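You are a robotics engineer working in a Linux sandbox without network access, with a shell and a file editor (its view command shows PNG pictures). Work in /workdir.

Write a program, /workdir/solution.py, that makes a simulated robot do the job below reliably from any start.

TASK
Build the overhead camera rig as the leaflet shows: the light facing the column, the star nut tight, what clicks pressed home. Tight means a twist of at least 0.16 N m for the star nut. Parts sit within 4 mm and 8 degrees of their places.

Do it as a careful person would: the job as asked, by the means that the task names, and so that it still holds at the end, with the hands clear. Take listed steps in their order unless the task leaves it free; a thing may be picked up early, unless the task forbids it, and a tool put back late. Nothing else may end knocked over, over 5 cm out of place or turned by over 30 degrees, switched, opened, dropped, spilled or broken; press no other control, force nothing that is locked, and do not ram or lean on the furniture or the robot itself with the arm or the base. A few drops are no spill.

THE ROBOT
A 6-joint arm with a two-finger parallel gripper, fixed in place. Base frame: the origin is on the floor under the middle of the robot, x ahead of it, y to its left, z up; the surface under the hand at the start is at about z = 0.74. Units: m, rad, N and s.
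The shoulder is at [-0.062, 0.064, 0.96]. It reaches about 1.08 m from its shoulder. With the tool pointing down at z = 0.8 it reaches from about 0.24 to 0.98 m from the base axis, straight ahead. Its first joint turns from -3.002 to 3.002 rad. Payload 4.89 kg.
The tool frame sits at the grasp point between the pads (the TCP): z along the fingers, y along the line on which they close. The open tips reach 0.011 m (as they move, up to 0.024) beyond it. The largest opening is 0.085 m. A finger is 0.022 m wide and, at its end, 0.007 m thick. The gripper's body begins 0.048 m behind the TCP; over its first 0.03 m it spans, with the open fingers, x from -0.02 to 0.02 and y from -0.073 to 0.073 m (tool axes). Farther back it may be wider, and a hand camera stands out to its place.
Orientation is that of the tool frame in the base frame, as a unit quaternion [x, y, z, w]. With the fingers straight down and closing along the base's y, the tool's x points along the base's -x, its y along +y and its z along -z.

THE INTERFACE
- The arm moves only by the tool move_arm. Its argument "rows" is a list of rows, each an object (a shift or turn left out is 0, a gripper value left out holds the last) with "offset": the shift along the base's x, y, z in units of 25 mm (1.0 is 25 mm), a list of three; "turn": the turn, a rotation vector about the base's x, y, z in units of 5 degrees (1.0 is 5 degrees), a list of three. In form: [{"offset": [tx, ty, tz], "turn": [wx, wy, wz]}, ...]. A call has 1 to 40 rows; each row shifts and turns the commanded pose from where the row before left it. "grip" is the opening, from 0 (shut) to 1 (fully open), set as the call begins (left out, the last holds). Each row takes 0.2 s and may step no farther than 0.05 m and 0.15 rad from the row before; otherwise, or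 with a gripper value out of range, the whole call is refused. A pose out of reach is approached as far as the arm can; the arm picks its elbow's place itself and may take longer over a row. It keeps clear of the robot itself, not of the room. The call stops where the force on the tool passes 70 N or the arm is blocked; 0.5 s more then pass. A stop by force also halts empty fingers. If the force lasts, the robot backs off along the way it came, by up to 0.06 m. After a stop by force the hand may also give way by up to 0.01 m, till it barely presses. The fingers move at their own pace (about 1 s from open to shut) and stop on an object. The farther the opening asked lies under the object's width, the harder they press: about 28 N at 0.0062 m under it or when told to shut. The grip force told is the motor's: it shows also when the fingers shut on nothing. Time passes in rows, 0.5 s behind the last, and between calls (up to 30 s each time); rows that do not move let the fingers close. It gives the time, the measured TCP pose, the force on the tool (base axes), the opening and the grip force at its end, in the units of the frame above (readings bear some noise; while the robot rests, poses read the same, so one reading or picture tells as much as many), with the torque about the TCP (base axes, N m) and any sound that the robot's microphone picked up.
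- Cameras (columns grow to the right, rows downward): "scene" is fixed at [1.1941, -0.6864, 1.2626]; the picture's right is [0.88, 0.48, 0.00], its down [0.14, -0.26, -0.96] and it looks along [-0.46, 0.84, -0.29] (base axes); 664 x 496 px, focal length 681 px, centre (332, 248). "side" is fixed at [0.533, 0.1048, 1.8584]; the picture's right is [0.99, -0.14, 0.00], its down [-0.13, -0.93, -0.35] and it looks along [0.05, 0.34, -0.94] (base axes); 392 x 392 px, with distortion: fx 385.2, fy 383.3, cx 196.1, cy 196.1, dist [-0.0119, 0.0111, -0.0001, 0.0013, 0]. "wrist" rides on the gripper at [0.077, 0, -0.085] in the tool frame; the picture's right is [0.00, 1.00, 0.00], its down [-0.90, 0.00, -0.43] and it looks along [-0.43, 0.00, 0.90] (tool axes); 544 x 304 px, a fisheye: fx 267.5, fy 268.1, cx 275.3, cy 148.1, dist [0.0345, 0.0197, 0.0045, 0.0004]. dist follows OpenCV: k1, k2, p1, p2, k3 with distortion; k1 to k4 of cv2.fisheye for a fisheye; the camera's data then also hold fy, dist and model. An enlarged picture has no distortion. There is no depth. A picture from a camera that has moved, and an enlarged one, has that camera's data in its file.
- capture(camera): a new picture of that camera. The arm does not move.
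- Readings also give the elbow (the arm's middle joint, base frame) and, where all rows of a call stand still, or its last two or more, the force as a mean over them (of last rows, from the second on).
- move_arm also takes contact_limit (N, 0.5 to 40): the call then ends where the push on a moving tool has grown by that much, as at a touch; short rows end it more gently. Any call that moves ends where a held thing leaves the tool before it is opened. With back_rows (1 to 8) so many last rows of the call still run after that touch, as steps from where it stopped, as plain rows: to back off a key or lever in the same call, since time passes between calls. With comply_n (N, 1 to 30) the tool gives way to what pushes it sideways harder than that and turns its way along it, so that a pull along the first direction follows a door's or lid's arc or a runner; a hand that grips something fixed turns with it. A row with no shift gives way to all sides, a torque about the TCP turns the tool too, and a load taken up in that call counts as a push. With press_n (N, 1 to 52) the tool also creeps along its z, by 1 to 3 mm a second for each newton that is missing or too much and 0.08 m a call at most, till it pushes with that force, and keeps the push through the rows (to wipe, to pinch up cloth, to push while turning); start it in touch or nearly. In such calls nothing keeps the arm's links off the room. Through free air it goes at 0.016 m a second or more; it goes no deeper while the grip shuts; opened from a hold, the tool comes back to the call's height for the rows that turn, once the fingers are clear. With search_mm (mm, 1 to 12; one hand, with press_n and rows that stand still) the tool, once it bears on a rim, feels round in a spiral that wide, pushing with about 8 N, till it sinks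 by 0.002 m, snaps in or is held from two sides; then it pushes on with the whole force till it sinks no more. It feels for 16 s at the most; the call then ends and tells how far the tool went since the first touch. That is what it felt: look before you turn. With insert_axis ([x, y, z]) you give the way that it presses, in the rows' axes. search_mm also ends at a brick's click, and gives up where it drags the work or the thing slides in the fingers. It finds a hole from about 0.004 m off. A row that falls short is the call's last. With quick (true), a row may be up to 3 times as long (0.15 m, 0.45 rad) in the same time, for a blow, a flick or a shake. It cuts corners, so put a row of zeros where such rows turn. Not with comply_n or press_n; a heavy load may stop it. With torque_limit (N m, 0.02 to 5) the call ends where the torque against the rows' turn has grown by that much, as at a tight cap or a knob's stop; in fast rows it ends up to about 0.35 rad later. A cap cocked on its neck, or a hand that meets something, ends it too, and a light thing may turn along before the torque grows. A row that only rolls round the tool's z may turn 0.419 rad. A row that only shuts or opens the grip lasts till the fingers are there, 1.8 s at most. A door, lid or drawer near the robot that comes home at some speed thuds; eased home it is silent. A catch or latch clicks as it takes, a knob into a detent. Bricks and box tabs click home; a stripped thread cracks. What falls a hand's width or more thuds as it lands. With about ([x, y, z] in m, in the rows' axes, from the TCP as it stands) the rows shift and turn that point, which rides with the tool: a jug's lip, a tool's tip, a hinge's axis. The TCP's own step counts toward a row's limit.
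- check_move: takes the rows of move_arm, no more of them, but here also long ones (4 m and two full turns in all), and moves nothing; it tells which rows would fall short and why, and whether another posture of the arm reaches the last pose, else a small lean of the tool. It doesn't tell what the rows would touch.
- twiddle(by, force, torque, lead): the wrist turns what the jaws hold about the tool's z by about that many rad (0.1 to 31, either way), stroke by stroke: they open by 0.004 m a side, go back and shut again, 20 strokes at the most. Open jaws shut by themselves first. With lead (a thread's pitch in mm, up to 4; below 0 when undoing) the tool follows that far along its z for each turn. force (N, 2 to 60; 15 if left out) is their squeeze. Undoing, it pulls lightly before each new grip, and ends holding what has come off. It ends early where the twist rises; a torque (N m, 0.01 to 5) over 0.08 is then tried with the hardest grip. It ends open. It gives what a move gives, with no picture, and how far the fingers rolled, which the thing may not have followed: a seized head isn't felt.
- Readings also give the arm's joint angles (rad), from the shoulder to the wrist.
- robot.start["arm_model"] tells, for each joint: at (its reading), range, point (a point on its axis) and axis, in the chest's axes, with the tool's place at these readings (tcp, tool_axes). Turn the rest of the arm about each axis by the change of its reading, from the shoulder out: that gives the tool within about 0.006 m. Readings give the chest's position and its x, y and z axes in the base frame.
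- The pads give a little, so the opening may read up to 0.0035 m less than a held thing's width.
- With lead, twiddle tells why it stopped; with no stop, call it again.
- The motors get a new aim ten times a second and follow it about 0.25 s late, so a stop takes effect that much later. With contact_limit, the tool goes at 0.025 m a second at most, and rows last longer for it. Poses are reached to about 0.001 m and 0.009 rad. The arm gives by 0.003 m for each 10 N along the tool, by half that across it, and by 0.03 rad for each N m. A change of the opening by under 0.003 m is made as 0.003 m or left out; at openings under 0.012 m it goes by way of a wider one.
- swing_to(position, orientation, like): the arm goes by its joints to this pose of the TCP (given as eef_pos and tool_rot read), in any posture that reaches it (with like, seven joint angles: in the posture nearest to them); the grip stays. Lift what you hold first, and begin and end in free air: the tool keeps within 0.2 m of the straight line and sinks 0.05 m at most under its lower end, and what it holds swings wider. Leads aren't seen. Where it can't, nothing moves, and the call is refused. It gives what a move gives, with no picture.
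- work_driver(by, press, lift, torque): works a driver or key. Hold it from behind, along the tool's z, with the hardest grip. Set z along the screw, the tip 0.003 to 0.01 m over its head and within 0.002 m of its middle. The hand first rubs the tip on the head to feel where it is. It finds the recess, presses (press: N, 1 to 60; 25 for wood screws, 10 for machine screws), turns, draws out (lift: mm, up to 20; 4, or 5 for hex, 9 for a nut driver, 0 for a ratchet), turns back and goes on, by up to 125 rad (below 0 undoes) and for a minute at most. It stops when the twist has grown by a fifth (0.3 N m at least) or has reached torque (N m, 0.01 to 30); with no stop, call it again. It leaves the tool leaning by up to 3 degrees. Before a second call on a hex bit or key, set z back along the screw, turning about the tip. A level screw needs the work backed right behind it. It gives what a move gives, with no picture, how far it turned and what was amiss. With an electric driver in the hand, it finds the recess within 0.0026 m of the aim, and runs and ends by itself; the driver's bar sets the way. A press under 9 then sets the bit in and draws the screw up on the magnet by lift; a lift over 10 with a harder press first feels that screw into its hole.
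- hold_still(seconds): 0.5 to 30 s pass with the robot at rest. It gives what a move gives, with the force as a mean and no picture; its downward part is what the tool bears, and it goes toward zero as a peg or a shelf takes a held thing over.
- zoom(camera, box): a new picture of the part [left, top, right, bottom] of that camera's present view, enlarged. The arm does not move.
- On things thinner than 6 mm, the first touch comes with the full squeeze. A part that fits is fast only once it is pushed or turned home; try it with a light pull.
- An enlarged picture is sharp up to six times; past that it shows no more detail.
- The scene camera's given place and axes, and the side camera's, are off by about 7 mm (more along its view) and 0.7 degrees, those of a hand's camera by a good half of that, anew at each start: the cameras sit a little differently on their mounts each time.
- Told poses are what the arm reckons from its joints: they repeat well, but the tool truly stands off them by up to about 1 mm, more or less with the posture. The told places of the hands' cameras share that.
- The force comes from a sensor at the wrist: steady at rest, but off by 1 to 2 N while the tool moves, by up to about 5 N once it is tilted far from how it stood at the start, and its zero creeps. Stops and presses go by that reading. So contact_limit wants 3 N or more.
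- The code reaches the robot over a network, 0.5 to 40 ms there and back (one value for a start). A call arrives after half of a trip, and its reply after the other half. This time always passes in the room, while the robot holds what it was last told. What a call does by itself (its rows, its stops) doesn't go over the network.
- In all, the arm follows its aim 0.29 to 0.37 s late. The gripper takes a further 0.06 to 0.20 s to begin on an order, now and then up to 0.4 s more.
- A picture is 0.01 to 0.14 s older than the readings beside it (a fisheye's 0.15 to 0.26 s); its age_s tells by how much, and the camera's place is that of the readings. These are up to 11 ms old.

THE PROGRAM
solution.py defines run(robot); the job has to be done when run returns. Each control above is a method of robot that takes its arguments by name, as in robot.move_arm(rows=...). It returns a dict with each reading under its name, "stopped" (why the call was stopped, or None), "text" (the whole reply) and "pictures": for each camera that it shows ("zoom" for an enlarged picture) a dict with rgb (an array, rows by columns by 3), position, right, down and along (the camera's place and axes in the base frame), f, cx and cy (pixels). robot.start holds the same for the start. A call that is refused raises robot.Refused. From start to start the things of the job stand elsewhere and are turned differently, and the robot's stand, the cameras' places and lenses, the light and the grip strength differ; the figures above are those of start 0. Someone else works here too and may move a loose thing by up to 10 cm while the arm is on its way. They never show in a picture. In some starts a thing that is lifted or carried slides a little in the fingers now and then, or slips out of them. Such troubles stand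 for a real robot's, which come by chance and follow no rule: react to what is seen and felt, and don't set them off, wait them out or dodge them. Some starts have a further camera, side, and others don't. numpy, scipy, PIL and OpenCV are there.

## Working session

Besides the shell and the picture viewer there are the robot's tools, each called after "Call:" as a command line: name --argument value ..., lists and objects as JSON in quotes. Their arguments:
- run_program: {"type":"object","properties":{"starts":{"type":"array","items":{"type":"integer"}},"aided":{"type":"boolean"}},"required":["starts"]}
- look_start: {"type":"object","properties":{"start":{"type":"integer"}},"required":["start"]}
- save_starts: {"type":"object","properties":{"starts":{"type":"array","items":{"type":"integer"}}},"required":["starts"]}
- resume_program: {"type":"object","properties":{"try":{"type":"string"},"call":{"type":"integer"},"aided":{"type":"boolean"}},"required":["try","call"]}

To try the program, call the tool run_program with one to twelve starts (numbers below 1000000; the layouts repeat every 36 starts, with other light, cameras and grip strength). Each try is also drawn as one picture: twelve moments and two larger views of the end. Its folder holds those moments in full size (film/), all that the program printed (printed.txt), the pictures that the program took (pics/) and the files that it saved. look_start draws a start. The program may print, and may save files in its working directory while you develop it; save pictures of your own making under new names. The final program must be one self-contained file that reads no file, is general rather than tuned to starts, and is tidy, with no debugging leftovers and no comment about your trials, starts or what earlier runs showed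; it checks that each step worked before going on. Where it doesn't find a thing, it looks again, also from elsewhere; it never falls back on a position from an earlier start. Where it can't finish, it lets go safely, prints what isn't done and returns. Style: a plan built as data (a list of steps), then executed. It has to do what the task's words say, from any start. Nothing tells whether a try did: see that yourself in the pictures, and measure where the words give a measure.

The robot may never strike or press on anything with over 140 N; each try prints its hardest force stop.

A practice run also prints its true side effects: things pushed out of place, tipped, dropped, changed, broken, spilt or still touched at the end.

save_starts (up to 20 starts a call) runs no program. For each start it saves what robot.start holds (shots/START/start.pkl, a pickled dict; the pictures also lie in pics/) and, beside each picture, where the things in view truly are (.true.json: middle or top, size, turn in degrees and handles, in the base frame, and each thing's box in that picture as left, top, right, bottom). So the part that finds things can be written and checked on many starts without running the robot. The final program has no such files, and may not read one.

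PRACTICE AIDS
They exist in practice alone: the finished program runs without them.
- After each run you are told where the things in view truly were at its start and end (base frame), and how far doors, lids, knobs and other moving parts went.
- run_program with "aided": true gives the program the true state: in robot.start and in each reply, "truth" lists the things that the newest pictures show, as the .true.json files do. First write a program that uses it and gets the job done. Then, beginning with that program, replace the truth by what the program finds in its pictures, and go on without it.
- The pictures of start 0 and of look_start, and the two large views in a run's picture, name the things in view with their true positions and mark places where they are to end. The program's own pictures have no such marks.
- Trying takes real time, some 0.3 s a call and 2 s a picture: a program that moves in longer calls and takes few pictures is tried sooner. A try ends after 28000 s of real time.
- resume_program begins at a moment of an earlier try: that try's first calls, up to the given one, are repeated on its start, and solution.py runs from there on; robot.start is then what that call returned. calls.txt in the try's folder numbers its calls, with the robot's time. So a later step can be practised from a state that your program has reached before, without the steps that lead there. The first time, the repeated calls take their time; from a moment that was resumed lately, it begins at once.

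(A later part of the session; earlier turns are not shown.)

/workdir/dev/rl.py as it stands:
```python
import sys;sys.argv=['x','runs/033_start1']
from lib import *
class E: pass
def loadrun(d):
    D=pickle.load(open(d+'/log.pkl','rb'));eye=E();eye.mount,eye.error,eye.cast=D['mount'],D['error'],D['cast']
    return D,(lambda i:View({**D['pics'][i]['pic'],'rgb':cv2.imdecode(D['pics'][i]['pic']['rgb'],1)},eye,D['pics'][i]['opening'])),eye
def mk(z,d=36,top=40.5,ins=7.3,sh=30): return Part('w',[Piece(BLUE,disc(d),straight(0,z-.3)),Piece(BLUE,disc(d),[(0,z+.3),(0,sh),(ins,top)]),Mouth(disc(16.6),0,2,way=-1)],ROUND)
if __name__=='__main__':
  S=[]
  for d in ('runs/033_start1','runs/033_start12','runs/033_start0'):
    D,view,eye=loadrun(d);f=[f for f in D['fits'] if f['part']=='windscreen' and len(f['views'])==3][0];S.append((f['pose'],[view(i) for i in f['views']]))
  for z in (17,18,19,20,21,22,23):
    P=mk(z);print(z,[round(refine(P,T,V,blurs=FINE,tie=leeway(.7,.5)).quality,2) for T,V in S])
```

```bash
cd /workdir; cat dev/h_plan.py dev/i_eyes.py
```

```text
# ---------------------------------------------------------------- the plan

# at: where the part's origin ends on the part that takes it (mm); depth: how far it goes in (mm); weight: the part's (N);
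# force: the hardest push (N); lean: of that push toward the column (rad); clicks: it is heard going home; twist: N m
Step = namedtuple('Step', 'part onto at depth weight force lean clicks twist', defaults=[0, False, 0])
PLAN = [
    Step(BLACK_COLUMN, STAND, at=(-95, 0, 18), depth=26, weight=1.2, force=36, clicks=True),
    Step(SILVER_COLUMN, BLACK_COLUMN, at=(0, 0, 95), depth=21, weight=1.0, force=36, clicks=True),
    Step(BOOM, SILVER_COLUMN, at=(0, 0, 65), depth=35, weight=1.6, force=14),
    Step(NUT, SILVER_COLUMN, at=(0, 0, 85), depth=15, weight=0.2, force=36, twist=0.28),
    Step(WEIGHT, BOOM, at=(-66, 0, 14), depth=40, weight=3.9, force=10),
    Step(CAMERA, BOOM, at=(120, 0, -10.5), depth=24.5, weight=1.6, force=8),
    Step(BATTERY, CAMERA, at=(0, 0, 58.5), depth=5, weight=0.5, force=34, lean=0.36, clicks=True),
    Step(MICROPHONE, BOOM, at=(57, 0, 14), depth=13, weight=0.8, force=34, clicks=True),
    Step(WINDSCREEN, MICROPHONE, at=(0, 0, 40), depth=20, weight=0.1, force=14, clicks=True),
    Step(LIGHT, STAND, at=(95, 55, 18), depth=16, weight=0.6, force=36, clicks=True),
]
STEP_FOR = {step.part: step for step in PLAN}
HOVER, PITCH, THREAD = 0.01, 1 * MM, 7.4 * MM
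REGRASP, HOPELESS = 2.0, 20.0  # costs
PLAY = np.radians(3.2)  # how far the boom can turn on the column
WHEELBASE = 0.3  # drawn by a socket, the stand turns about a point this far from it
Pull = namedtuple('Pull', 'way costs swept blockers')  # the stand's poses, its holds' costs, what it sweeps, parts in its way
Transfer = namedtuple('Transfer', 'cost hold width back stopover')  # stopover: where to set the part down, if not at its seat


def unfit(step):
    """Infinite for the holds with which the step cannot be done; what is screwed on has to be held along its axis."""
    holds = holds_of(step.part)
    return np.where(holds.firm & ((holds.poses[:, 2, 2] < -0.99) | (not step.twist)), 0, np.inf)


def seat_costs(hand, bench, step):
    """The cost of each hold for putting the step's part in place."""
    return unfit(step) + reach(hand, step.part, bench.seat(step), step.depth * MM + HOVER, bench.obstacles(step.part)).costs


def resting_costs(hand, bench, part, poses):
    """For each pose in which the part may be set down, the costs of the holds; it should not be left to roll."""
    world = bench.obstacles(part)
    costs = [reach(hand, part, T, LIFT, world).costs + 0.8 * (part.turns > 4 and abs(T[2, 2]) < 0.99) for T in poses]
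    return np.reshape(costs, (len(poses), len(holds_of(part).costs)))


def plan_transfer(hand, bench, part, aside=False, keep_out=Solids(), whim=0.0):
    """How to take a part next: for its seat, directly or by stopovers; or to set it aside where it is handy when it is due."""
    holds, T, later = holds_of(part), bench.poses[part], bench.foreseen(STEP_FOR[part])
    here, final = reach(hand, part, T, LIFT, bench.obstacles(part)), seat_costs(hand, later, STEP_FOR[part])
    first = here.costs + whim * hand.rng.random(len(here.costs))
    totals, places = [first + (np.inf if aside else final)], [None]
    if first.min() < np.inf and totals[0].min() > min(first.min() + final.min(), 2) + REGRASP:
        poses = list(bench.resting_places(part, part.middle(T), keep_out))
        costs = resting_costs(hand, bench, part, poses)
        again = resting_costs(hand, later, part, poses) if aside else costs
        onward = (again + final).min(axis=1)
        hops = np.reshape([(again + row).min(axis=1) for row in again], (len(poses), len(poses))) + REGRASP
        for _ in range(3):
            onward = np.minimum(onward, (hops + onward).min(axis=1, initial=np.inf))
        onward = np.minimum(onward, HOPELESS) if aside else onward
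        totals, places = totals + list(first + costs + onward[:, None] + REGRASP), places + poses
    place, k = np.unravel_index(np.argmin(totals), np.shape(totals))
    return Transfer(totals[place][k], here.poses[k], holds.widths[k], holds.backs[k], places[place])


def pick_cost(hand, bench, part, *without):
    """The cost of taking a part from where it lies, were these others not there."""
    return reach(hand, part, bench.poses[part], LIFT, bench.obstacles(part, *without)).costs.min()


def hemmed_in(hand, bench, step):
    """Whether the step's part is better freed early than when it is due and the rig stands in the way."""
    later = bench.foreseen(step)
    waiting = min(plan_transfer(hand, later, step.part).cost, HOPELESS)
    return waiting > 9 and (pick_cost(hand, later, step.part) == np.inf
                            or plan_transfer(hand, bench, step.part, aside=True).cost < waiting - 2)


def blockers_of(hand, bench, part):
    """The neighbours, due after a part, that keep the fingers from it and can themselves be taken."""
    later = PLAN[PLAN.index(STEP_FOR[part]) + 1:]
    others = [step.part for step in later if step.part in bench.poses and step.part not in bench.rig]
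    others.sort(key=lambda other: part.solids.at(bench.poses[part]).distance(carry(bench.poses[other], other.hull), 0.3).min())
    limit = min(pick_cost(hand, bench, part) - 1, 3)
    return [other for other in others[:3]
            if pick_cost(hand, bench, part, other) < limit and pick_cost(hand, bench, other) < np.inf]


def plan_hold(hand, bench, part, rise=0, extra=0):
    """How to take hold of a part that stays where it is, or nearly."""
    holds, here = holds_of(part), reach(hand, part, bench.poses[part], rise, bench.obstacles(part))
    k = np.argmin(here.costs + extra)
    if (here.costs + extra)[k] == np.inf:
        raise Setback(f'there is no way to take hold of the {part.name}')
    return Transfer(here.costs[k], here.poses[k], holds.widths[k], holds.backs[k], None)


def plan_regrip(hand, bench, step):
    """How to take hold of a part that is in its seat, to go on with its step."""
    return plan_hold(hand, bench, step.part, 4 * MM, unfit(step))


def plan_drag(hand, bench, part):
    """How to draw a part with the finger tips to where it can be taken: the tool's pose on it and the shift, or None."""
    T, world = bench.poses[part], bench.obstacles(part)
    hull, middle, options = carry(T, part.hull), part.middle(T), []
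    for shift in np.concatenate([spin(Z, np.arange(12) * np.pi / 6)[..., 0] * length for length in (0.04, 0.07, 0.11)]):
        gaps = world.distance(hull + 3 * MM * Z + np.linspace(0, shift, 8)[:, None]).min(axis=1)
        if gaps.min() > min(gaps[0], 0) - MM and carry(inv(bench.table), hull + shift)[:, 1].min() > -0.29:
            costs = np.sort(reach(hand, part, shifted(T, shift), LIFT, world).costs)
            if costs[0] < np.inf:
                options.append((np.minimum(costs[:8], 8).mean() + 15 * np.linalg.norm(shift), shift))
    tops = carry(T, part.skin[part.normals @ T[2, :3] > 0.85])
    tops = tops[np.argsort(np.linalg.norm((tops - middle)[:, :2], axis=1))][:60:4]
    for _, shift in sorted(options, key=lambda option: option[0])[:4] if len(tops) else ():
        tools = np.concatenate([fingertips_on(top, [0, 15, 30, 45]) for top in tops])
        costs = (access(hand, shifted(tools, 7 * MM * Z), 0, 0, LIFT, bench.obstacles())
                 + access(hand, shifted(tools, shift + 7 * MM * Z), 0, 0, LIFT, world)
                 + 150 * np.repeat(np.linalg.norm((tops - middle)[:, :2], axis=1), len(tools) // len(tops)))
        if costs.min() < np.inf:
            return tools[costs.argmin()], shift
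    return None


def awkwardness(hand, bench, stand, bound):
    """How hard the remaining steps would be with the stand at this pose; infinite once it passes the bound."""
    trial = copy(bench)
    trial.table, trial.last_seen = bench.table @ pose(None, -6 * MM * Y), {}
    trial.poses = {part: T for part, T in bench.poses.items() if part in bench.rig + BOARDS}
    trial.move(STAND, stand)
    steps, total = [step for step in PLAN if step.part not in bench.rig], 0
    for step in steps:
        trial.poses[step.part] = seat = trial.seat(step) @ pose(spin(Z, PLAY * (step.part is BOOM)))
        way = np.concatenate([carry(shifted(seat, rise * Z), step.part.hull) for rise in (0, step.depth * MM + HOVER)])
        total += 6 * ramp(bench.room().distance(way).min(), 12 * MM, 0) ** 2
    for step in steps[::-1]:
        if total < bound:
            total += np.clip(seat_costs(hand, trial, step).min() - 1, 0, HOPELESS)
        del trial.poses[step.part]
    return total if total < bound else np.inf


def towed(start, socket, shift):
    """The poses through which the stand goes when it is drawn by a socket: it trails like a cart."""
    way = [start]
    for share in np.linspace(0, 1, 25)[1:]:
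        rot = way[-1][:3, :3]
        rot = spin(Z, np.cross(unit(rot @ socket), shift / 24)[2] / WHEELBASE) @ rot
        way.append(pose(rot, carry(start, socket[None])[0] + share * shift - rot @ socket))
    return np.array(way)


def plan_shift(hand, bench, urge):
    """The least pull on the stand that leaves room to build, or None if none is needed."""
    now, table = bench.poses[STAND], bench.table
    best, plan = awkwardness(hand, bench, now, np.inf) + urge, None
    picks = reach(hand, STAND, now, 0, bench.obstacles(STAND)).costs
    fixed = bench.room() + bench.things(without=LOOSE + [STAND])
    outline = STAND.points[STAND.points[:, 2] < 2 * MM][::3] + 5 * MM * Z
    for length, heading, step in product(np.arange(0.025, 0.16, 0.02), np.radians(np.arange(-210, 31, 30)), (PLAN[0], PLAN[-1])):
        socket = np.array(step.at) * (MM, MM, 0)
        way = towed(now, socket, length * table[:3, :3] @ spin(Z, heading) @ X)
        overhang = FRONT_EDGE - carry(inv(table) @ way[-1], outline)[:, 1].min()
        price = 1.5 + 12 * length + 40 * max(overhang + 0.01, 0)
        gaps = fixed.distance(carry(way[::3], outline)).min(axis=1)
        if price >= best or overhang > 0.04 or gaps.min() < min(gaps[0] - MM, 3 * MM):
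            continue
        swept = sum((STAND.solids.at(T) for T in way[::3]), Solids())
        blockers = [part for part, T in bench.poses.items()
                    if part in LOOSE and part not in bench.rig and swept.distance(carry(T, part.hull)).min() < 4 * MM]
        onward = reach(hand, STAND, way[-1], 0, bench.obstacles(*bench.rig, *blockers)).costs
        onward[holds_of(STAND).poses[:, :3, 3] @ socket < 0] = np.inf
        price += REGRASP * len(blockers) + 0.15 * (picks + onward).min()
        total = price + awkwardness(hand, bench, way[-1], best - price) if price < best else np.inf
        if total < best:
            best, plan = total, Pull(way, onward, swept, blockers)
    return plan


# ---------------------------------------------------------------- looking at the work

GOOD_FIT, STEADY = 0.42, np.r_[COARSE, FINE[-3:]]


class Scout:
    """Finds and measures things with the hand camera, and keeps the bench's notes up to date."""

    def __init__(self, hand, bench):
        self.hand, self.bench, self.rng = hand, bench, hand.rng
        self.overview, self.wrong = [], []

    def caution(self, height, margin):
        """The room, with everything on the table up to this height taken as filled."""
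        return self.bench.room(margin) + Solids.box((-0.6, -0.35, 0), (0.6, 0, height)).at(self.bench.table)

    def survey(self, world):
        """Overlapping views of the whole table, from other sides than the last time."""
        hand, table, views = self.hand, self.bench.table, []
        for x in np.linspace(-0.48, 0.48, 7) * (-1 if (inv(table) @ hand.tool)[0, 3] > 0 else 1):
            patch = carry(table, grid(x + np.linspace(-0.15, 0.15, 4), np.linspace(-0.33, 0.015, 5), [0.01]))
            view = hand.look(patch, 0.37, world, table, self.bench.hiders(*LOOSE), (62, 72, 82), views[-1:] + self.overview)
            views += [view] if view else []
        if not views:
            raise Setback('there is no way to see the table')
        self.overview = views
        return views

    def explore(self):
        """Finds the table, the stand, the hand camera's error and every part."""
        hand, bench = self.hand, self.bench
        hand.grip(FULL_OPENING)
        views = self.survey(self.caution(0.13, 0.025))
        hand.eye.cast = colour_cast([view.rgb for view in views])
        rough = find_table([view.picture for view in views], hand.arm.base).pose
        bench.table = refine(TABLE, rough, views, blurs=np.r_[10, 8, 6, 4, 3, 2] * MM, tie=FLAT).pose
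        fits = search(STAND, views, bench.feet(0.008, bench.table[:3, 3], 0.5), self.rng, count=3)
        if not fits:
            raise Setback('the stand is not to be seen')
        stand, close = fits[0], []
        points = carry(stand.pose, grid(np.linspace(-0.11, 0.11, 4), np.linspace(-0.06, 0.06, 3), [0.03]))
        for _ in range(8):
            view = hand.look(points, 0.24, self.caution(0.13, 0.01), bench.table, bench.room(), (45, 60, 80), close)
            close += [view] if view else []
            if len(close) >= 5:
                stand = calibrate(stand.pose, close, self.rng)
                if stand.quality > 0.62:
                    break
        if len(close) < 5 or stand.quality < 0.55:
            hand.eye.error = np.zeros(6)
            raise Setback('the views of the stand do not agree')
        bench.table = levelled(refine(TABLE, bench.table, views, blurs=np.r_[6, 4, 3, 2] * MM, tie=FLAT).pose)
        bench.poses[STAND] = stand.pose
        for board in BOARDS:
            fits = search(board, views, bench.feet(0.012), self.rng, bench.hiders(), count=4)
            if fits:
                bench.poses[board] = refine(board, levelled(fits[0].pose), views, bench.hiders(), tie=FLAT).pose
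        bench.identify(LOOSE, views, bench.feet(), self.rng)

    def stand_back(self):
        """Takes the hand well above the table's front edge."""
        hand, table, world = self.hand, self.bench.table, self.bench.obstacles()
        spots = carry(table, grid(np.linspace(-0.4, 0.4, 9), [-0.3], [0.36]))
        _, q = hand.postures(pose(spin(Z, np.arange(8) * np.pi / 4)[:, None] @ INVERTED, spots).reshape(-1, 4, 4))
        q = q[hand.gap(q, world) > 0.03]
        if not any(hand.travel(goal, world, table) for goal in q[np.argsort(hand.effort(q))][:12:2]):
            raise Setback('there is no free way back')

    def look_around(self):
        """Finds the stand and all loose parts anew."""
        bench = self.bench
        self.stand_back()
        self.hand.grip(FULL_OPENING)
        height = max(0.13, *(carry(bench.poses[part], part.hull)[:, 2].max() - TABLE_HEIGHT for part in bench.rig))
        views = self.survey(self.caution(height, 4 * MM))
        hiders = bench.room()
        noted = refine(STAND, bench.poses[STAND], views, hiders, tie=FLAT)
        feet = bench.feet(0.008, bench.poses[STAND][:3, 3], 0.15) * (1, 1, 0) + TABLE_HEIGHT * Z
        found = max([noted] + search(STAND, views, feet, self.rng, hiders, count=3), key=lambda fit: fit.quality)
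        bench.move(STAND, noted.pose if noted.quality > 0.9 * found.quality else levelled(found.pose))
        bench.identify([part for part in LOOSE if part not in bench.built_on(STAND)], views, bench.feet(), self.rng, self.wrong)

    def inspect(self, part, points=None, count=2, unlike=(), through=None):
        """Close views of a part, or of some points in its frame, from different sides."""
        bench, views = self.bench, []
        if not self.hand.load and self.hand.width < FULL_OPENING - 3 * MM:
            self.hand.spread(bench.obstacles())
        points = carry(bench.poses[part], part.hull[::3] if points is None else points)
        distance = max(0.17, 1.1 * np.ptp(points, axis=0).max())
        for _ in range(count):
            view = self.hand.look(points, distance, bench.obstacles(), bench.table, bench.hiders(part, through),
                                  unlike=[*unlike, *views])
            views += [view] if view else []
        if not views:
            raise Setback(f'there is no way to see the {part.name}')
        return views

    def best_fit(self, part, views):
        """The part's pose near where it was noted, in whichever way it rests."""
        bench = self.bench
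        guess, hiders = bench.poses[part], bench.hiders(part)
        fits = [refine(part, guess, views, hiders)]
        fits += sift(part, scattered(part, guess, self.rng, 10, 25), views, self.rng, hiders, 2)
        fits += search(part, views, bench.feet(0.005, part.middle(guess), 0.04), self.rng, hiders, count=4)
        fit = max(fits, key=lambda fit: bench.likelihood(part, fit))
        return refine(part, part.righted(fit.pose), views, hiders, FINE)

    def locate(self, part):
        """Measures a loose part closely, and looks around again if it is not as noted; returns the views."""
        bench = self.bench
        for attempt in range(5):
            if part in bench.poses:
                views = self.inspect(part)
                fit = self.best_fit(part, views)
                if 0.6 * GOOD_FIT < fit.quality < GOOD_FIT:
                    bench.poses[part] = fit.pose
                    views = self.inspect(part, unlike=views)
                    fit = self.best_fit(part, views)
                if fit.quality > GOOD_FIT - 0.03 * attempt:
                    bench.poses[part] = fit.pose
                    return views + self.orient_light(views) if part is LIGHT else views
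                bench.last_seen[part] = bench.poses.pop(part)
                self.wrong = self.wrong[-2:] + [(part, bench.last_seen[part])]
            self.look_around()
        self.wrong = []
        raise Setback(f'the {part.name} is not to be found')

    def orient_light(self, views):
        """Notes which of the light's faces has the dots; returns the further views that this took."""
        bench, more = self.bench, []
        for _ in range(4):
            vote = light_vote(bench.poses[LIGHT], views + more, bench.hiders(LIGHT))
            if abs(vote) > 0.2:
                bench.poses[LIGHT] = bench.poses[LIGHT] @ turned(Z, 180 * (vote < 0))
                return more
            more += self.inspect(LIGHT, count=1, unlike=views + more)
        raise Setback('neither face of the light is to be seen')

    def measure_stand(self):
        """Measures the stand and moves the notes of the whole rig with it."""
        bench = self.bench
        for _ in range(3):
            views = self.inspect(STAND, grid(np.linspace(-0.11, 0.11, 4), np.linspace(-0.07, 0.07, 3), [0.02]))
            hiders, guess = bench.hiders(STAND), bench.poses[STAND]
            fits = sift(STAND, scattered(STAND, guess, self.rng, (20, 20, 0), (0, 0, 10)), views, self.rng, hiders, 2)
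            fit = max((refine(STAND, levelled(T), views, hiders, tie=FLAT) for T in [guess] + [fit.pose for fit in fits]),
                      key=lambda fit: fit.quality)
            if fit.quality > 0.5:
                return bench.move(STAND, fit.pose)
            self.look_around()
        raise Setback('the stand is not to be found')

    def follow_up(self, base, views):
        """Measures a part of the rig anew, if the views show enough of it; False if they don't show it as expected."""
        bench, hiders = self.bench, self.bench.hiders(base)
        if base in (CAMERA, MICROPHONE):
            tie = leeway(0.7, (0.4, 0.4, 4)) if self.follow_up(BOOM, views) else leeway((3, 3, 0.7), (1, 1, 4))
            guess = base.aligned(bench.seat(STEP_FOR[base]), bench.poses[base])
            fit = refine(base, guess, views, bench.hiders(base), STEADY, tie)
        else:
            guess, tie = bench.poses[base], FLAT if base is STAND else leeway((4, 4, 0.7), (1, 1, 3))
            others = scattered(base, guess, self.rng, 6, (1.5, 1.5, 2), count=1500)
            others = others[distinct(base, others, likeness(base, others, views, 1.5 * MM), 3, 3 * MM)]
            fits = [refine(base, levelled(T) if base is STAND else T, views, hiders, STEADY, tie) for T in [guess, *others]]
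            fit = max([fits[0]] + [fit for fit in fits[1:] if fit.quality > 1.15 * fits[0].quality], key=lambda fit: fit.quality)
        if fit.quality < GOOD_FIT - 0.08 or fit.shown < 80:
            return False
        bench.move(base, fit.pose)
        return True

    def surroundings(self, step, within):
        """Points of the rig near a step's seat, in the frame of the part that takes it."""
        bench, seat = self.bench, (np.array(step.at) + step.depth * Z) * MM
        points = step.onto.hull
        if step.onto in (CAMERA, MICROPHONE):
            points = np.r_[points, carry(inv(bench.poses[step.onto]) @ bench.poses[BOOM], BOOM.hull)]
        return points[np.linalg.norm(points - seat, axis=1) < within]

    def measure_seat(self, step):
        """Measures the place that takes the step's part; False if the part that offers it is not to be seen there."""
        views = self.inspect(step.onto, self.surroundings(step, 0.09))
        if self.follow_up(step.onto, views):
            return True
        self.measure_stand()
        return self.follow_up(step.onto, self.inspect(step.onto, self.surroundings(step, 0.12), 3, views))

    def check_load(self, points=()):
        """Measures how the part sits in the fingers; returns the view, which also shows the given points."""
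        hand, (part, grip, _) = self.hand, self.hand.load
        hand.rest()
        hand.require_load()
        if part.squashed:
            part, grip = part.squashed, part.aligned(grip, turned(Z, 89))
        guess, hiders, blurs = hand.tool @ grip, self.bench.hiders(), STEADY[2:]
        near = carry(guess, part.hull[np.linalg.norm(carry(grip, part.hull), axis=1) < 0.09])
        view = hand.snap(np.concatenate([near, np.reshape(points, (-1, 3))]))
        tie = leeway((3, 0.5, 3), (0.7, 4, 0.7), grip[:3, :3].T)
        fit = refine(part, guess, [view], hiders, blurs, tie)
        slips = scattered(part, guess, self.rng, (10, 0, 10), (0, 25, 0), hand.tool[:3, :3])
        slips = slips[distinct(part, slips, likeness(part, slips, [view], 1.5 * MM), 5, 3 * MM)]
        for other in (refine(part, T, [view], hiders, blurs, tie) for T in slips):
            if other.quality > 1.15 * fit.quality + 0.03 and other.shown > 0.5 * fit.shown:
                fit = other
        hand.load = hand.load._replace(grip=inv(hand.tool) @ fit.pose)
        return view

    def misfit(self, step, T):
        """How a pose of the step's part lies to its seat: offset across, height, tilt, turn."""
        seat = self.bench.seat(step)
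        relative = inv(seat) @ step.part.aligned(T, seat)
        turn = 0 if step.twist else abs(np.arctan2(relative[1, 0], relative[0, 0]))
        return np.hypot(*relative[:2, 3]), relative[2, 3], angle_between(relative[:3, 2], Z), turn

    def view_seat(self, step):
        """Views of the step's part in its seat and of what bears it."""
        seated = step.part.hull[::3] + np.array(step.at) * MM
        return self.inspect(step.onto, np.r_[seated, self.surroundings(step, 0.06)[::2]], through=step.part)

    def sits(self, step, views, proven=False):
        """Whether the views show the step's part in its seat; notes its pose. For a proven part only a clear misfit counts."""
        bench, part = self.bench, step.part
        doubt = 1 if self.follow_up(step.onto, views) else 2.5
        seat, hiders = bench.seat(step), bench.hiders(part)
        starts = [seat @ turned(Z, degrees) for degrees in ((0, 20, 40) if step.twist else (0,))]
        tie = leeway((1.5 * doubt, 1.5 * doubt, 1.5), (2, 2, 4) if part is BOOM else (1, 1, 6))
        home = max((refine(part, T, views, hiders, STEADY, tie) for T in starts), key=lambda fit: fit.quality)
        astray = sift(part, scattered(part, seat, self.rng, 8, 12), views, self.rng, hiders, 2)
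        fit = max([home] + [fit._replace(quality=fit.quality / 1.2) for fit in astray], key=lambda fit: fit.quality)
        T = part.righted(fit.pose) if step.twist else part.aligned(part.righted(fit.pose), seat)
        bench.poses[part] = T @ turned(Z, 180) if part is LIGHT and light_vote(T, views, hiders) < -0.2 else T
        across, height, tilt, turn = self.misfit(step, bench.poses[part])
        errors = np.hypot(across / doubt, height) / (3.3 * MM), max(tilt, turn) / np.radians(6.5), 0.3 / max(fit.quality, 0.01)
        return max(errors) < (1.6 if proven else 1)
```

```bash
cd /workdir; sed -n 1,260p dev/j_job.py
```

```text
# ---------------------------------------------------------------- doing the work

PAD_FRICTION, LIGHT_PULL, SQUASH = 0.75, 3.0, 5 * MM


class Builder:
    """Carries out the plan."""

    def __init__(self, robot):
        self.hand = hand = Hand(robot)
        pictures = robot.start['pictures']
        self.bench = Bench(find_table([pictures['scene'], pictures['wrist']], hand.arm.base).pose, hand.arm.base)
        self.scout, self.planned_for, self.fast = Scout(hand, self.bench), None, set()
        self.setbacks = self.detours = self.surveyed = self.reviews = 0
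        self.chances = dict.fromkeys(LOOSE, 3)  # how often each part may yet be handled ahead of its step

    def go(self, tool):
        """Travels to a tool pose."""
        goal = self.hand.arm.joints(tool)
        if self.hand.arm.slack(goal) < -0.03 or not self.hand.travel(goal, self.bench.obstacles(), self.bench.table):
            raise Setback('there is no free way')

    def opening_for(self, part, tool, width, back):
        """The widest useful opening with which the fingers pass freely to or from a hold."""
        way = shifted(np.tile(tool, (4, 1, 1)), -np.outer(np.linspace(0, back, 4), tool[:3, 2]))
        world = self.bench.obstacles(part)
        openings = np.minimum(width + 2 * (SIDE_GAP + np.arange(5) * MM), FULL_OPENING)
        gaps = [min(finger_gap(way, opening, world).min(), (opening - width) / 2 - 3 * MM) for opening in openings]
        return openings[np.argmax(gaps + 0.05 * openings)]

    def take(self, part, transfer, views):
        """Shuts the fingers on a part, after a last look at it."""
        hand, bench = self.hand, self.bench
        tool = bench.poses[part] @ transfer.hold
        opening = self.opening_for(part, tool, transfer.width, transfer.back)
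        hand.grip(opening)
        self.go(shifted(tool, -transfer.back * tool[:3, 2]))
        hand.rest()
        near = part.hull[np.linalg.norm(part.hull - transfer.hold[:3, 3], axis=1) < 0.1]
        view, hiders = hand.snap(carry(bench.poses[part], near)), bench.hiders(part)
        fit = refine(part, bench.poses[part], views + [view], hiders, FINE, leeway(3, 0.3 if part is STAND else 5))
        last = refine(part, fit.pose, [view], hiders, FINE[-1:])
        if last.quality < 0.3 - 0.02 * self.setbacks and last.shown > 25:
            raise Setback(f'the {part.name} has moved')
        bench.poses[part], tool = fit.pose, fit.pose @ transfer.hold
        hand.slide(shifted(tool, -(transfer.back - 0.008) * tool[:3, 2]), 0.05)
        hand.slide(tool, 0.02, contact_limit=6)
        if hand.stopped or not self.clasp(part, transfer.width):
            hand.grip(opening)
            hand.withdraw(transfer.back)
            raise Setback(f'the fingers did not get hold of the {part.name}')
        hand.load = Load(part, inv(hand.tool) @ bench.poses.pop(part), transfer.width if part.squashed else hand.width)

    def clasp(self, part, width):
        """Shuts the fingers on a part of this width, lightly on a soft one; True if they hold it."""
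        hand = self.hand
        if not part.squashed:
            hand.grip(0)
            return hand.squeeze > 5 and abs(hand.width - width) < 4.5 * MM
        for _ in range(3):
            if hand.cradle(width - SQUASH) and hand.squeeze > 1.5:
                return True
            hand.grip(width + 2 * SIDE_GAP)
        return False

    def lift(self, height):
        self.hand.feel_to(shifted(self.hand.tool, height * Z), limit=15)
        self.scout.check_load()

    def release(self):
        """Lets go of the load where it is and draws back."""
        hand, (part, grip, width) = self.hand, self.hand.load
        back = run_up(part, inv(grip), width)
        self.bench.poses[part], hand.load = hand.tool @ grip, None
        hand.grip(self.opening_for(part, hand.tool, width, back))
        hand.withdraw(back)

    def placement(self, T, rise):
        """Of the equal ways to bring the load down to pose T, the best one's cost and turn."""
        part, grip, width = self.hand.load
        tools, back = T @ part.symmetries @ inv(grip), run_up(part, inv(grip), width)
        costs = access(self.hand, tools, width, back, rise[2], self.bench.obstacles(), least=-1.5 * MM)
        return costs.min(), part.symmetries[costs.argmin()]

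    def hover(self, T, rise, points=()):
        """Brings the load over a pose and measures it there; returns its turn and a view that shows the points, too."""
        hand = self.hand
        for _ in range(3):
            cost, symmetry = self.placement(T, rise)
            if cost == np.inf:
                break
            self.go(shifted(T, rise) @ symmetry @ inv(hand.load.grip))
            before, view = hand.load.grip, self.scout.check_load(points)
            distance, angle = hand.load.part.differ(before, hand.load.grip)
            if distance < 4 * MM and angle < 0.08:
                return symmetry, view
        raise Setback(f'the {hand.load.part.name} cannot be put there as it is held')

    def set_down(self, T):
        """Stands the load at a pose on the table and lets go of it."""
        hand = self.hand
        symmetry, _ = self.hover(T, LIFT * Z)
        hand.settle_at(shifted(T, 8 * MM * Z) @ symmetry @ inv(hand.load.grip))
        hand.slide(shifted(hand.tool, -14 * MM * Z), 0.005, contact_limit=3)
        hand.require_load()
        self.release()

    def height(self, step):
        """How far the load is above its seat."""
        return (inv(self.bench.seat(step)) @ self.hand.tool @ self.hand.load.grip)[2, 3]

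    def way_in(self, step):
        """The direction in which the step's part is pressed."""
        return self.bench.poses[STAND][:3, :3] @ spin(Y, step.lean) @ -Z

    def line_up(self, step):
        """Brings the load just over its seat, checking both on the way."""
        hand, bench, depth = self.hand, self.bench, step.depth * MM
        seat = bench.seat(step)
        mouth = carry(seat, grid([-0.02, 0.02], [-0.02, 0.02], [depth - 0.02, depth]))
        symmetry, view = self.hover(seat, (depth + HOVER) * seat[:3, 2], mouth)
        hiders = bench.hiders(step.onto) + step.part.solids.at(hand.tool @ hand.load.grip)
        fit = refine(step.onto, bench.poses[step.onto], [view], hiders, FINE, leeway(0.7, 0.2))
        if fit.quality > 0.4:
            bench.move(step.onto, fit.pose)
        elif fit.quality < 0.12 and fit.shown > 60:
            raise Setback(f'the {step.onto.name} has moved')
        hand.settle_at(bench.seat(step) @ pose(None, (depth + 3 * MM) * Z) @ symmetry @ inv(hand.load.grip))

    def lower(self, step):
        """Feels the load down into its seat, searching for the opening if it meets the rim."""
        hand, down = self.hand, -self.bench.seat(step)[:3, 2]
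        entered = (step.depth - 8 if step.part.squashed else np.clip(step.depth / 2, 4, 6)) * MM
        entered = THREAD + 3 * MM if step.twist else entered
        for attempt in range(4):
            for height, speed in ((step.depth * MM - 7 * MM, 0.005), (-1.5 * MM, 0.01)):
                if self.height(step) > max(height, -1.5 * MM) + MM:
                    hand.slide(shifted(hand.tool, (self.height(step) - height) * down), speed, contact_limit=4 + attempt)
                    if hand.stopped:
                        break
            hand.require_load()
            if step.part.squashed:
                self.scout.check_load()
            if self.height(step) < entered:
                return
            if attempt in (1, 2) and not step.part.squashed:
                hand.bear(down, 9, search_mm=4)
                hand.bear(down, 1)
        hand.slide(shifted(hand.tool, (self.height(step) - step.depth * MM - HOVER) * down), 0.03)
        raise Setback(f'the {step.part.name} did not find its way in')

    def press(self, step):
        """Pushes the load home as hard as the hold allows; True if something clicked."""
        hand, before = self.hand, self.hand.clicks
        if step.clicks or step.twist:
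            hand.push(self.way_in(step), min(step.force, PAD_FRICTION * hand.squeeze), lambda: hand.clicks > before)
        elif self.height(step) > 1.5 * MM:
            hand.push(self.way_in(step), step.force, lambda: self.height(step) < 0)
        hand.require_load()
        hand.load = hand.load._replace(grip=inv(hand.tool) @ shifted(hand.tool @ hand.load.grip, max(-self.height(step), 0) * Z))
        return hand.clicks > before

    def touch(self, tool):
        """Feels the shut finger tips down onto something at a tool pose."""
        self.hand.grip(0)
        self.go(shifted(tool, LIFT * Z))
        self.hand.slide(shifted(tool, -4 * MM * Z), 0.01, contact_limit=4)

    def tamp(self, step):
        """Presses a part that stands in its seat with the shut finger tips."""
        hand, bench, before = self.hand, self.bench, self.hand.clicks
        top = carry(bench.poses[step.part], step.part.corners[:, 2].max() * Z[None])
        tools = fingertips_on(top, [0, 15, 30])
        costs = access(hand, tools, 0, 0, LIFT, bench.obstacles(step.part)) + 3 * angle_between(tools[:, :3, 2], -Z)
        if costs.min() == np.inf:
            raise Setback(f'there is no way to press on the {step.part.name}')
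        self.touch(tools[costs.argmin()])
        hand.push(self.way_in(step), step.force, lambda: hand.clicks > before)
        hand.slide(shifted(hand.tool, LIFT * Z), 0.05)

    def drag(self, part):
        """Draws a part that the fingers cannot get around to a freer place; False if there is no way to."""
        hand, bench = self.hand, self.bench
        plan = plan_drag(hand, bench, part) and self.scout.locate(part) and plan_drag(hand, bench, part)
        if not plan:
            return False
        tool, shift = plan
        self.touch(tool)
        force = 6 + 2 * STEP_FOR[part].weight
        hand.bear(-Z, force)
        hand.slide(shifted(hand.tool, shift), 0.02, press_n=force, insert_axis=(-Z).tolist())
        hand.bear(-Z, 1, rows=8)
        hand.slide(shifted(hand.tool, LIFT * Z), 0.05)
        bench.poses[part] = shifted(bench.poses[part], 0.6 * shift)
        return True

    def secure(self):
        """Tries the column with a light pull at the nut; if a joint of it has let go, sets it upright and presses it home."""
        hand, bench, nut = self.hand, self.bench, STEP_FOR[NUT]
        weight = sum(step.weight for step in PLAN if step.part in bench.rig or bench.at_seat(step.part))
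        for attempt in range(6):
            if not hand.load:
                views = self.scout.view_seat(nut)
                self.scout.sits(nut, views)
                self.take(NUT, plan_regrip(hand, bench, nut), views)
            if hand.tug(weight + LIGHT_PULL) and (hand.clicks >= 0 or attempt > 1):
                hand.pops, hand.clicks = 0, max(hand.clicks, 0)
                return
            held = hand.tool @ hand.load.grip
            hand.settle_at(pose(frame(Z, held[:3, 0]), (*bench.seat(PLAN[0])[:2, 3], held[2, 3])) @ inv(hand.load.grip))
            if not self.press(nut):
                self.release()
                self.tamp(nut)
        raise Setback('the column does not hold')

    def free_roll(self):
        """The range of the last joint within which the hand can turn where it is."""
        hand = self.hand
        q = np.tile(hand.q, (121, 1))
        q[:, 5] = np.linspace(hand.arm.low[5] + 0.1, hand.arm.high[5] - 0.1, len(q))
        world = self.bench.obstacles(BOOM, SILVER_COLUMN)
        gaps = np.minimum(hand.arm.gap(q, world), finger_gap(hand.arm.tool(q), hand.load.width + 3 * SIDE_GAP, world))
        blocked = q[gaps < min(2 * MM, gaps[np.abs(q[:, 5] - hand.q[5]).argmin()] - MM), 5]
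        return max([q[0, 5], *blocked[blocked < hand.q[5]] + 0.05]), min([q[-1, 5], *blocked[blocked > hand.q[5]] - 0.05])

    def unwind(self):
        """Takes the twist off the nut; if it has made a joint of the column let go, squares that up."""
        if self.hand.twist > 0.12:
            self.hand.roll(-0.025)
        if self.hand.pops:
            self.hand.roll(-PLAY, 0.012)

    def regrip(self, step, height):
        """Opens, turns back by whole points of the star, goes down to the nut's height and shuts again."""
        hand, point = self.hand, np.pi / 3
        self.unwind()
        if hand.pops:
            self.secure()
        back = np.floor((hand.q[5] - self.free_roll()[0]) / point) * point
        hand.grip(hand.load.width + 3 * SIDE_GAP)
        hand.roll(-back, 0.4, self.height(step) - height)
        hand.grip(0)
        if abs(hand.width - hand.load.width) > 3 * MM:
            raise Setback('the fingers have lost the star nut')

    def screw(self, step):
        """Runs the held nut down, stroke by stroke, and tightens it."""
        hand, height = self.hand, self.height(step)
        for _ in range(60):
            if self.free_roll()[1] - hand.q[5] < 0.8:
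                self.regrip(step, max(height, 0))
            start, end = hand.q[5], self.free_roll()[1]
            stroke = min(end - start, 5.2)
            if hand.twist < 0.07:
                hand.roll(stroke, 0.13, stroke / 2 / np.pi * PITCH, torque_limit=0.07)
            for creep in range(60):
                if hand.twist >= step.twist:
                    self.unwind()
```

```bash
cd /workdir; sed -n 260,500p dev/j_job.py; cat dev/off.py
```

```text
                    self.unwind()
                    return self.secure()
                if end - hand.q[5] < 0.03 or (creep > 8 and hand.twist < 0.07):
                    break
                hand.roll(0.025 if hand.twist > 0.15 else 0.05)
            height -= (hand.q[5] - start) / 2 / np.pi * PITCH
            if height < -THREAD:
                break
        raise Setback('the star nut does not get tight')

    def set_aside(self, part, keep_out=Solids()):
        """Moves a part to a free place; False if there is no way to."""
        views = self.scout.locate(part)
        transfer = plan_transfer(self.hand, self.bench, part, True, keep_out, self.setbacks / 2)
        if transfer.cost == np.inf:
            return False
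        self.take(part, transfer, views)
        self.lift(LIFT)
        self.set_down(transfer.stopover)
        return True

    def make_room(self, urge=0):
        """Draws the stand clear of the wall, if the rig cannot well be built where it is."""
        hand, bench = self.hand, self.bench
        if not urge and self.planned_for is not None and STAND.differ(self.planned_for, bench.poses[STAND])[0] < 5 * MM:
            return
        for attempt in range(4):
            pull = plan_shift(hand, bench, 0 if attempt else urge)
            if pull is None:
                break
            for part in pull.blockers:
                if not self.set_aside(part, pull.swept):
                    self.clear_for(part)
                    raise Setback(f'the {part.name} is still in the way of the stand')
            self.take(STAND, plan_hold(hand, bench, STAND, extra=pull.costs), [])
            hand.follow(pull.way[1:] @ inv(pull.way[0]) @ hand.tool, contact_limit=35)
            self.release()
            bench.poses[STAND], moved = pull.way[0], bench.poses[STAND]
            bench.move(STAND, moved)
            self.scout.measure_stand()
        self.planned_for = bench.poses[STAND]

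    def clear_for(self, part):
        """Sets aside a neighbour that keeps the fingers from a part, else draws the part out; False if neither can be done."""
        around = part.solids.at(self.bench.poses[part]).grown(0.06)
        return any(self.set_aside(other, around) for other in blockers_of(self.hand, self.bench, part)) or self.drag(part)

    def free_early(self, step):
        """Frees a part that is not yet due, unless that will be easier after the next steps; True if something was moved."""
        stages = [self.bench.foreseen(earlier) for earlier in self.missing()[:self.missing().index(step)]]
        costs = [pick_cost(self.hand, stage, step.part) for stage in stages]
        if min(costs) == np.inf:
            return self.clear_for(step.part)
        return costs[0] < min(costs) + 0.5 and self.set_aside(step.part)

    def think_ahead(self):
        """Deals with the parts that would be hard to take once the rig has grown."""
        for step in self.missing()[1:]:
            while self.chances[step.part] and step.part in self.bench.poses:
                if not hemmed_in(self.hand, self.bench, step):
                    self.chances[step.part] = 0
                    break
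                self.chances[step.part] -= 1
                if not self.free_early(step):
                    self.chances[step.part] += 1
                    break

    def bring(self, step):
        """Takes the step's part and brings it into its seat; False if it only got as far as a stopover."""
        hand, bench, part = self.hand, self.bench, step.part
        views = self.scout.locate(part)
        across, height, tilt, turn = self.scout.misfit(step, bench.poses[part])
        if across < 3.5 * MM and -5 * MM < height < step.depth * MM - 2 * MM and max(tilt, turn) < 0.12:
            self.take(part, plan_regrip(hand, bench, step), views)
            if step.clicks and hand.tug(step.weight + LIGHT_PULL / (3 if part is BATTERY else 1)):
                self.fast.add(part)
        else:
            rise = max(LIFT, bench.at_seat(part) * (step.depth * MM + HOVER - height))
            transfer = plan_transfer(hand, bench, part, whim=self.setbacks / 2)
            if transfer.cost == np.inf:
                free = self.detours > 1 and plan_transfer(hand, bench, part, aside=True).cost < np.inf
                if free or seat_costs(hand, bench, step).min() == np.inf:
                    self.make_room(urge=3)
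                elif not self.clear_for(part):
                    raise Setback(f'there is no way to take the {part.name}')
                return False
            self.take(part, transfer, views)
            self.fast.discard(part)
            self.lift(rise)
            if transfer.stopover is not None:
                self.set_down(transfer.stopover)
                return False
            self.line_up(step)
        if part not in self.fast:
            self.lower(step)
        return True

    def loosened(self, step):
        """Whether a joint of the column has been heard letting go and not going home again."""
        return NUT in self.fast and self.hand.pops > 0 and self.hand.clicks < step.clicks

    def make_fast(self, step):
        """Goes on until the step's click has been heard and every joint that let go is home again; True if that took work."""
        hand, worked = self.hand, False
        for attempt in range(3):
            if self.loosened(step):
                self.secure()
                self.release()
                worked = True
            pressed_in_vain = step.part.squashed and attempt == 2 and self.setbacks > 2
            if hand.clicks >= step.clicks or not step.clicks or step.part in self.fast or pressed_in_vain:
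                self.fast.add(step.part)
                return worked or attempt > 0
            if attempt < 2 and not self.loosened(step):
                self.tamp(step)
        raise Setback(f'the {step.part.name} did not click')

    def seated(self, step):
        return self.scout.sits(step, self.scout.view_seat(step), step.clicks and step.part in self.fast)

    def advance(self, step):
        """Takes the step's part one move nearer to its seat; adds it to the rig once it is seen to sit."""
        hand, bench, scout, part = self.hand, self.bench, self.scout, step.part
        if not scout.measure_seat(step):
            if step.onto is not STAND:
                bench.rig = [member for member in bench.rig if member not in bench.built_on(step.onto)]
            raise Setback(f'the {step.onto.name} is not in its place')
        self.make_room()
        self.think_ahead()
        placed = bench.at_seat(part) and (part in self.fast or not (step.clicks or step.twist))
        if not (placed and self.seated(step)):
            if not self.bring(step):
                self.detours += 1
                if self.detours > 5:
                    raise Setback(f'the {part.name} gets no nearer to its place')
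                return
            if step.twist:
                self.screw(step)
                self.fast.add(part)
            elif part not in self.fast and not part.squashed and self.press(step) and not hand.pops:
                self.fast.add(part)
            self.release()
            if part.squashed and hand.clicks < 1:
                self.tamp(step)
            if not self.seated(step):
                raise Setback(f'the {part.name} does not sit')
        if self.make_fast(step) and not self.seated(step):
            raise Setback(f'the {part.name} does not sit any more')
        bench.rig.append(part)
        owed = self.loosened(step) * (step.clicks - hand.clicks)
        hand.clicks, hand.pops = -owed, owed if NUT in self.fast else hand.pops
        self.setbacks = self.detours = self.surveyed = 0

    def review(self):
        """Looks over what tops the finished rig; a part that does not sit any more is taken off the list of what is done."""
        bench, steps = self.bench, [STEP_FOR[part] for part in (WEIGHT, BATTERY, WINDSCREEN)]
        points = np.concatenate([carry(bench.poses[part], part.hull[::4]) for part in bench.built_on(BOOM)])
        views = self.scout.inspect(BOOM, carry(inv(bench.poses[BOOM]), points), 3)
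        for step in steps:
            if not self.scout.sits(step, views, proven=True):
                bench.rig.remove(step.part)

    def let_go(self):
        """Frees the hand: leaves the load in its seat if it is in there, else sets it down on the table."""
        hand, bench = self.hand, self.bench
        if not hand.load:
            return
        hand.rest()
        part, step = hand.load.part, STEP_FOR.get(hand.load.part)
        T = hand.tool @ hand.load.grip
        if not hand.holds_load():
            hand.load = None
            if step and not bench.at_seat(part, T):
                return self.scout.look_around()
            bench.poses[part] = T
            return hand.spread(bench.obstacles())
        if not step or (bench.at_seat(part, T) and self.height(step) < step.depth * MM):
            return self.release()
        poses = list(bench.resting_places(part, hand.tool[:3, 3], Solids()))
        if not poses:
            raise Setback(f'there is no room to set the {part.name} down')
        self.set_down(min(poses, key=lambda T: self.placement(T, LIFT * Z)[0] + self.setbacks * hand.rng.random()))

    def missing(self):
        return [step for step in PLAN if step.part not in self.bench.rig]

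    def proceed(self):
        """Does the next thing that is due; False when nothing is left."""
        self.let_go()
        if STAND not in self.bench.poses:
            self.scout.explore()
        elif self.setbacks >= self.surveyed + 3:
            self.surveyed = self.setbacks
            self.scout.look_around()
        elif self.missing():
            self.advance(self.missing()[0])
        elif self.reviews < 3 and self.hand.clicks < 0:
            self.reviews += 0.5
            self.secure()
        elif self.reviews < 3:
            self.review()
            self.reviews += 1 if self.missing() else 3
        else:
            return False
        return True

    def leave(self):
        """Frees the hand and takes it clear of the work; False while it is not."""
        self.let_go()
        if STAND in self.bench.poses:
            self.scout.stand_back()
        return False

    def persist(self, action, rounds, patience):
        """Repeats an action as long as it has more to do, and tries it again after a setback of any kind."""
        for _ in range(rounds):
            try:
                if not action():
                    return
            except Exception as setback:
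                print('setback:', setback)
                self.setbacks += 1
                if self.setbacks > patience:
                    return


def run(robot):
    builder = Builder(robot)
    builder.persist(builder.proceed, rounds=120, patience=10)
    builder.persist(builder.leave, rounds=6, patience=20)
    undone = [step.part.name for step in builder.missing()] + ['pressing the column home'] * (builder.hand.clicks < 0)
    if undone:
        print('not done:', ', '.join(undone))
from rl import *
import types
def mk(d,k):
    D,view,eye=loadrun(d);st=D['states'][k]
    s=st['start'];s={**s,'pictures':{n:{**p,'rgb':np.full(p['rgb'],128,np.uint8)} for n,p in s['pictures'].items()}}
    h=Hand(types.SimpleNamespace(start=s));P={p.name:p for p in LOOSE+BOARDS+[STAND]}
    b=Bench(st['table'],h.arm.base);b.poses={P[k]:T for k,T in st['poses'].items()};b.rig=[P[k] for k in st['rig']]
    h.q=st['q'];h.tool=h.arm.tool(h.q);h.width=st['width'];h.eye.mount,h.eye.error,h.eye.cast=st['eye']
    return h,b,D,view
```

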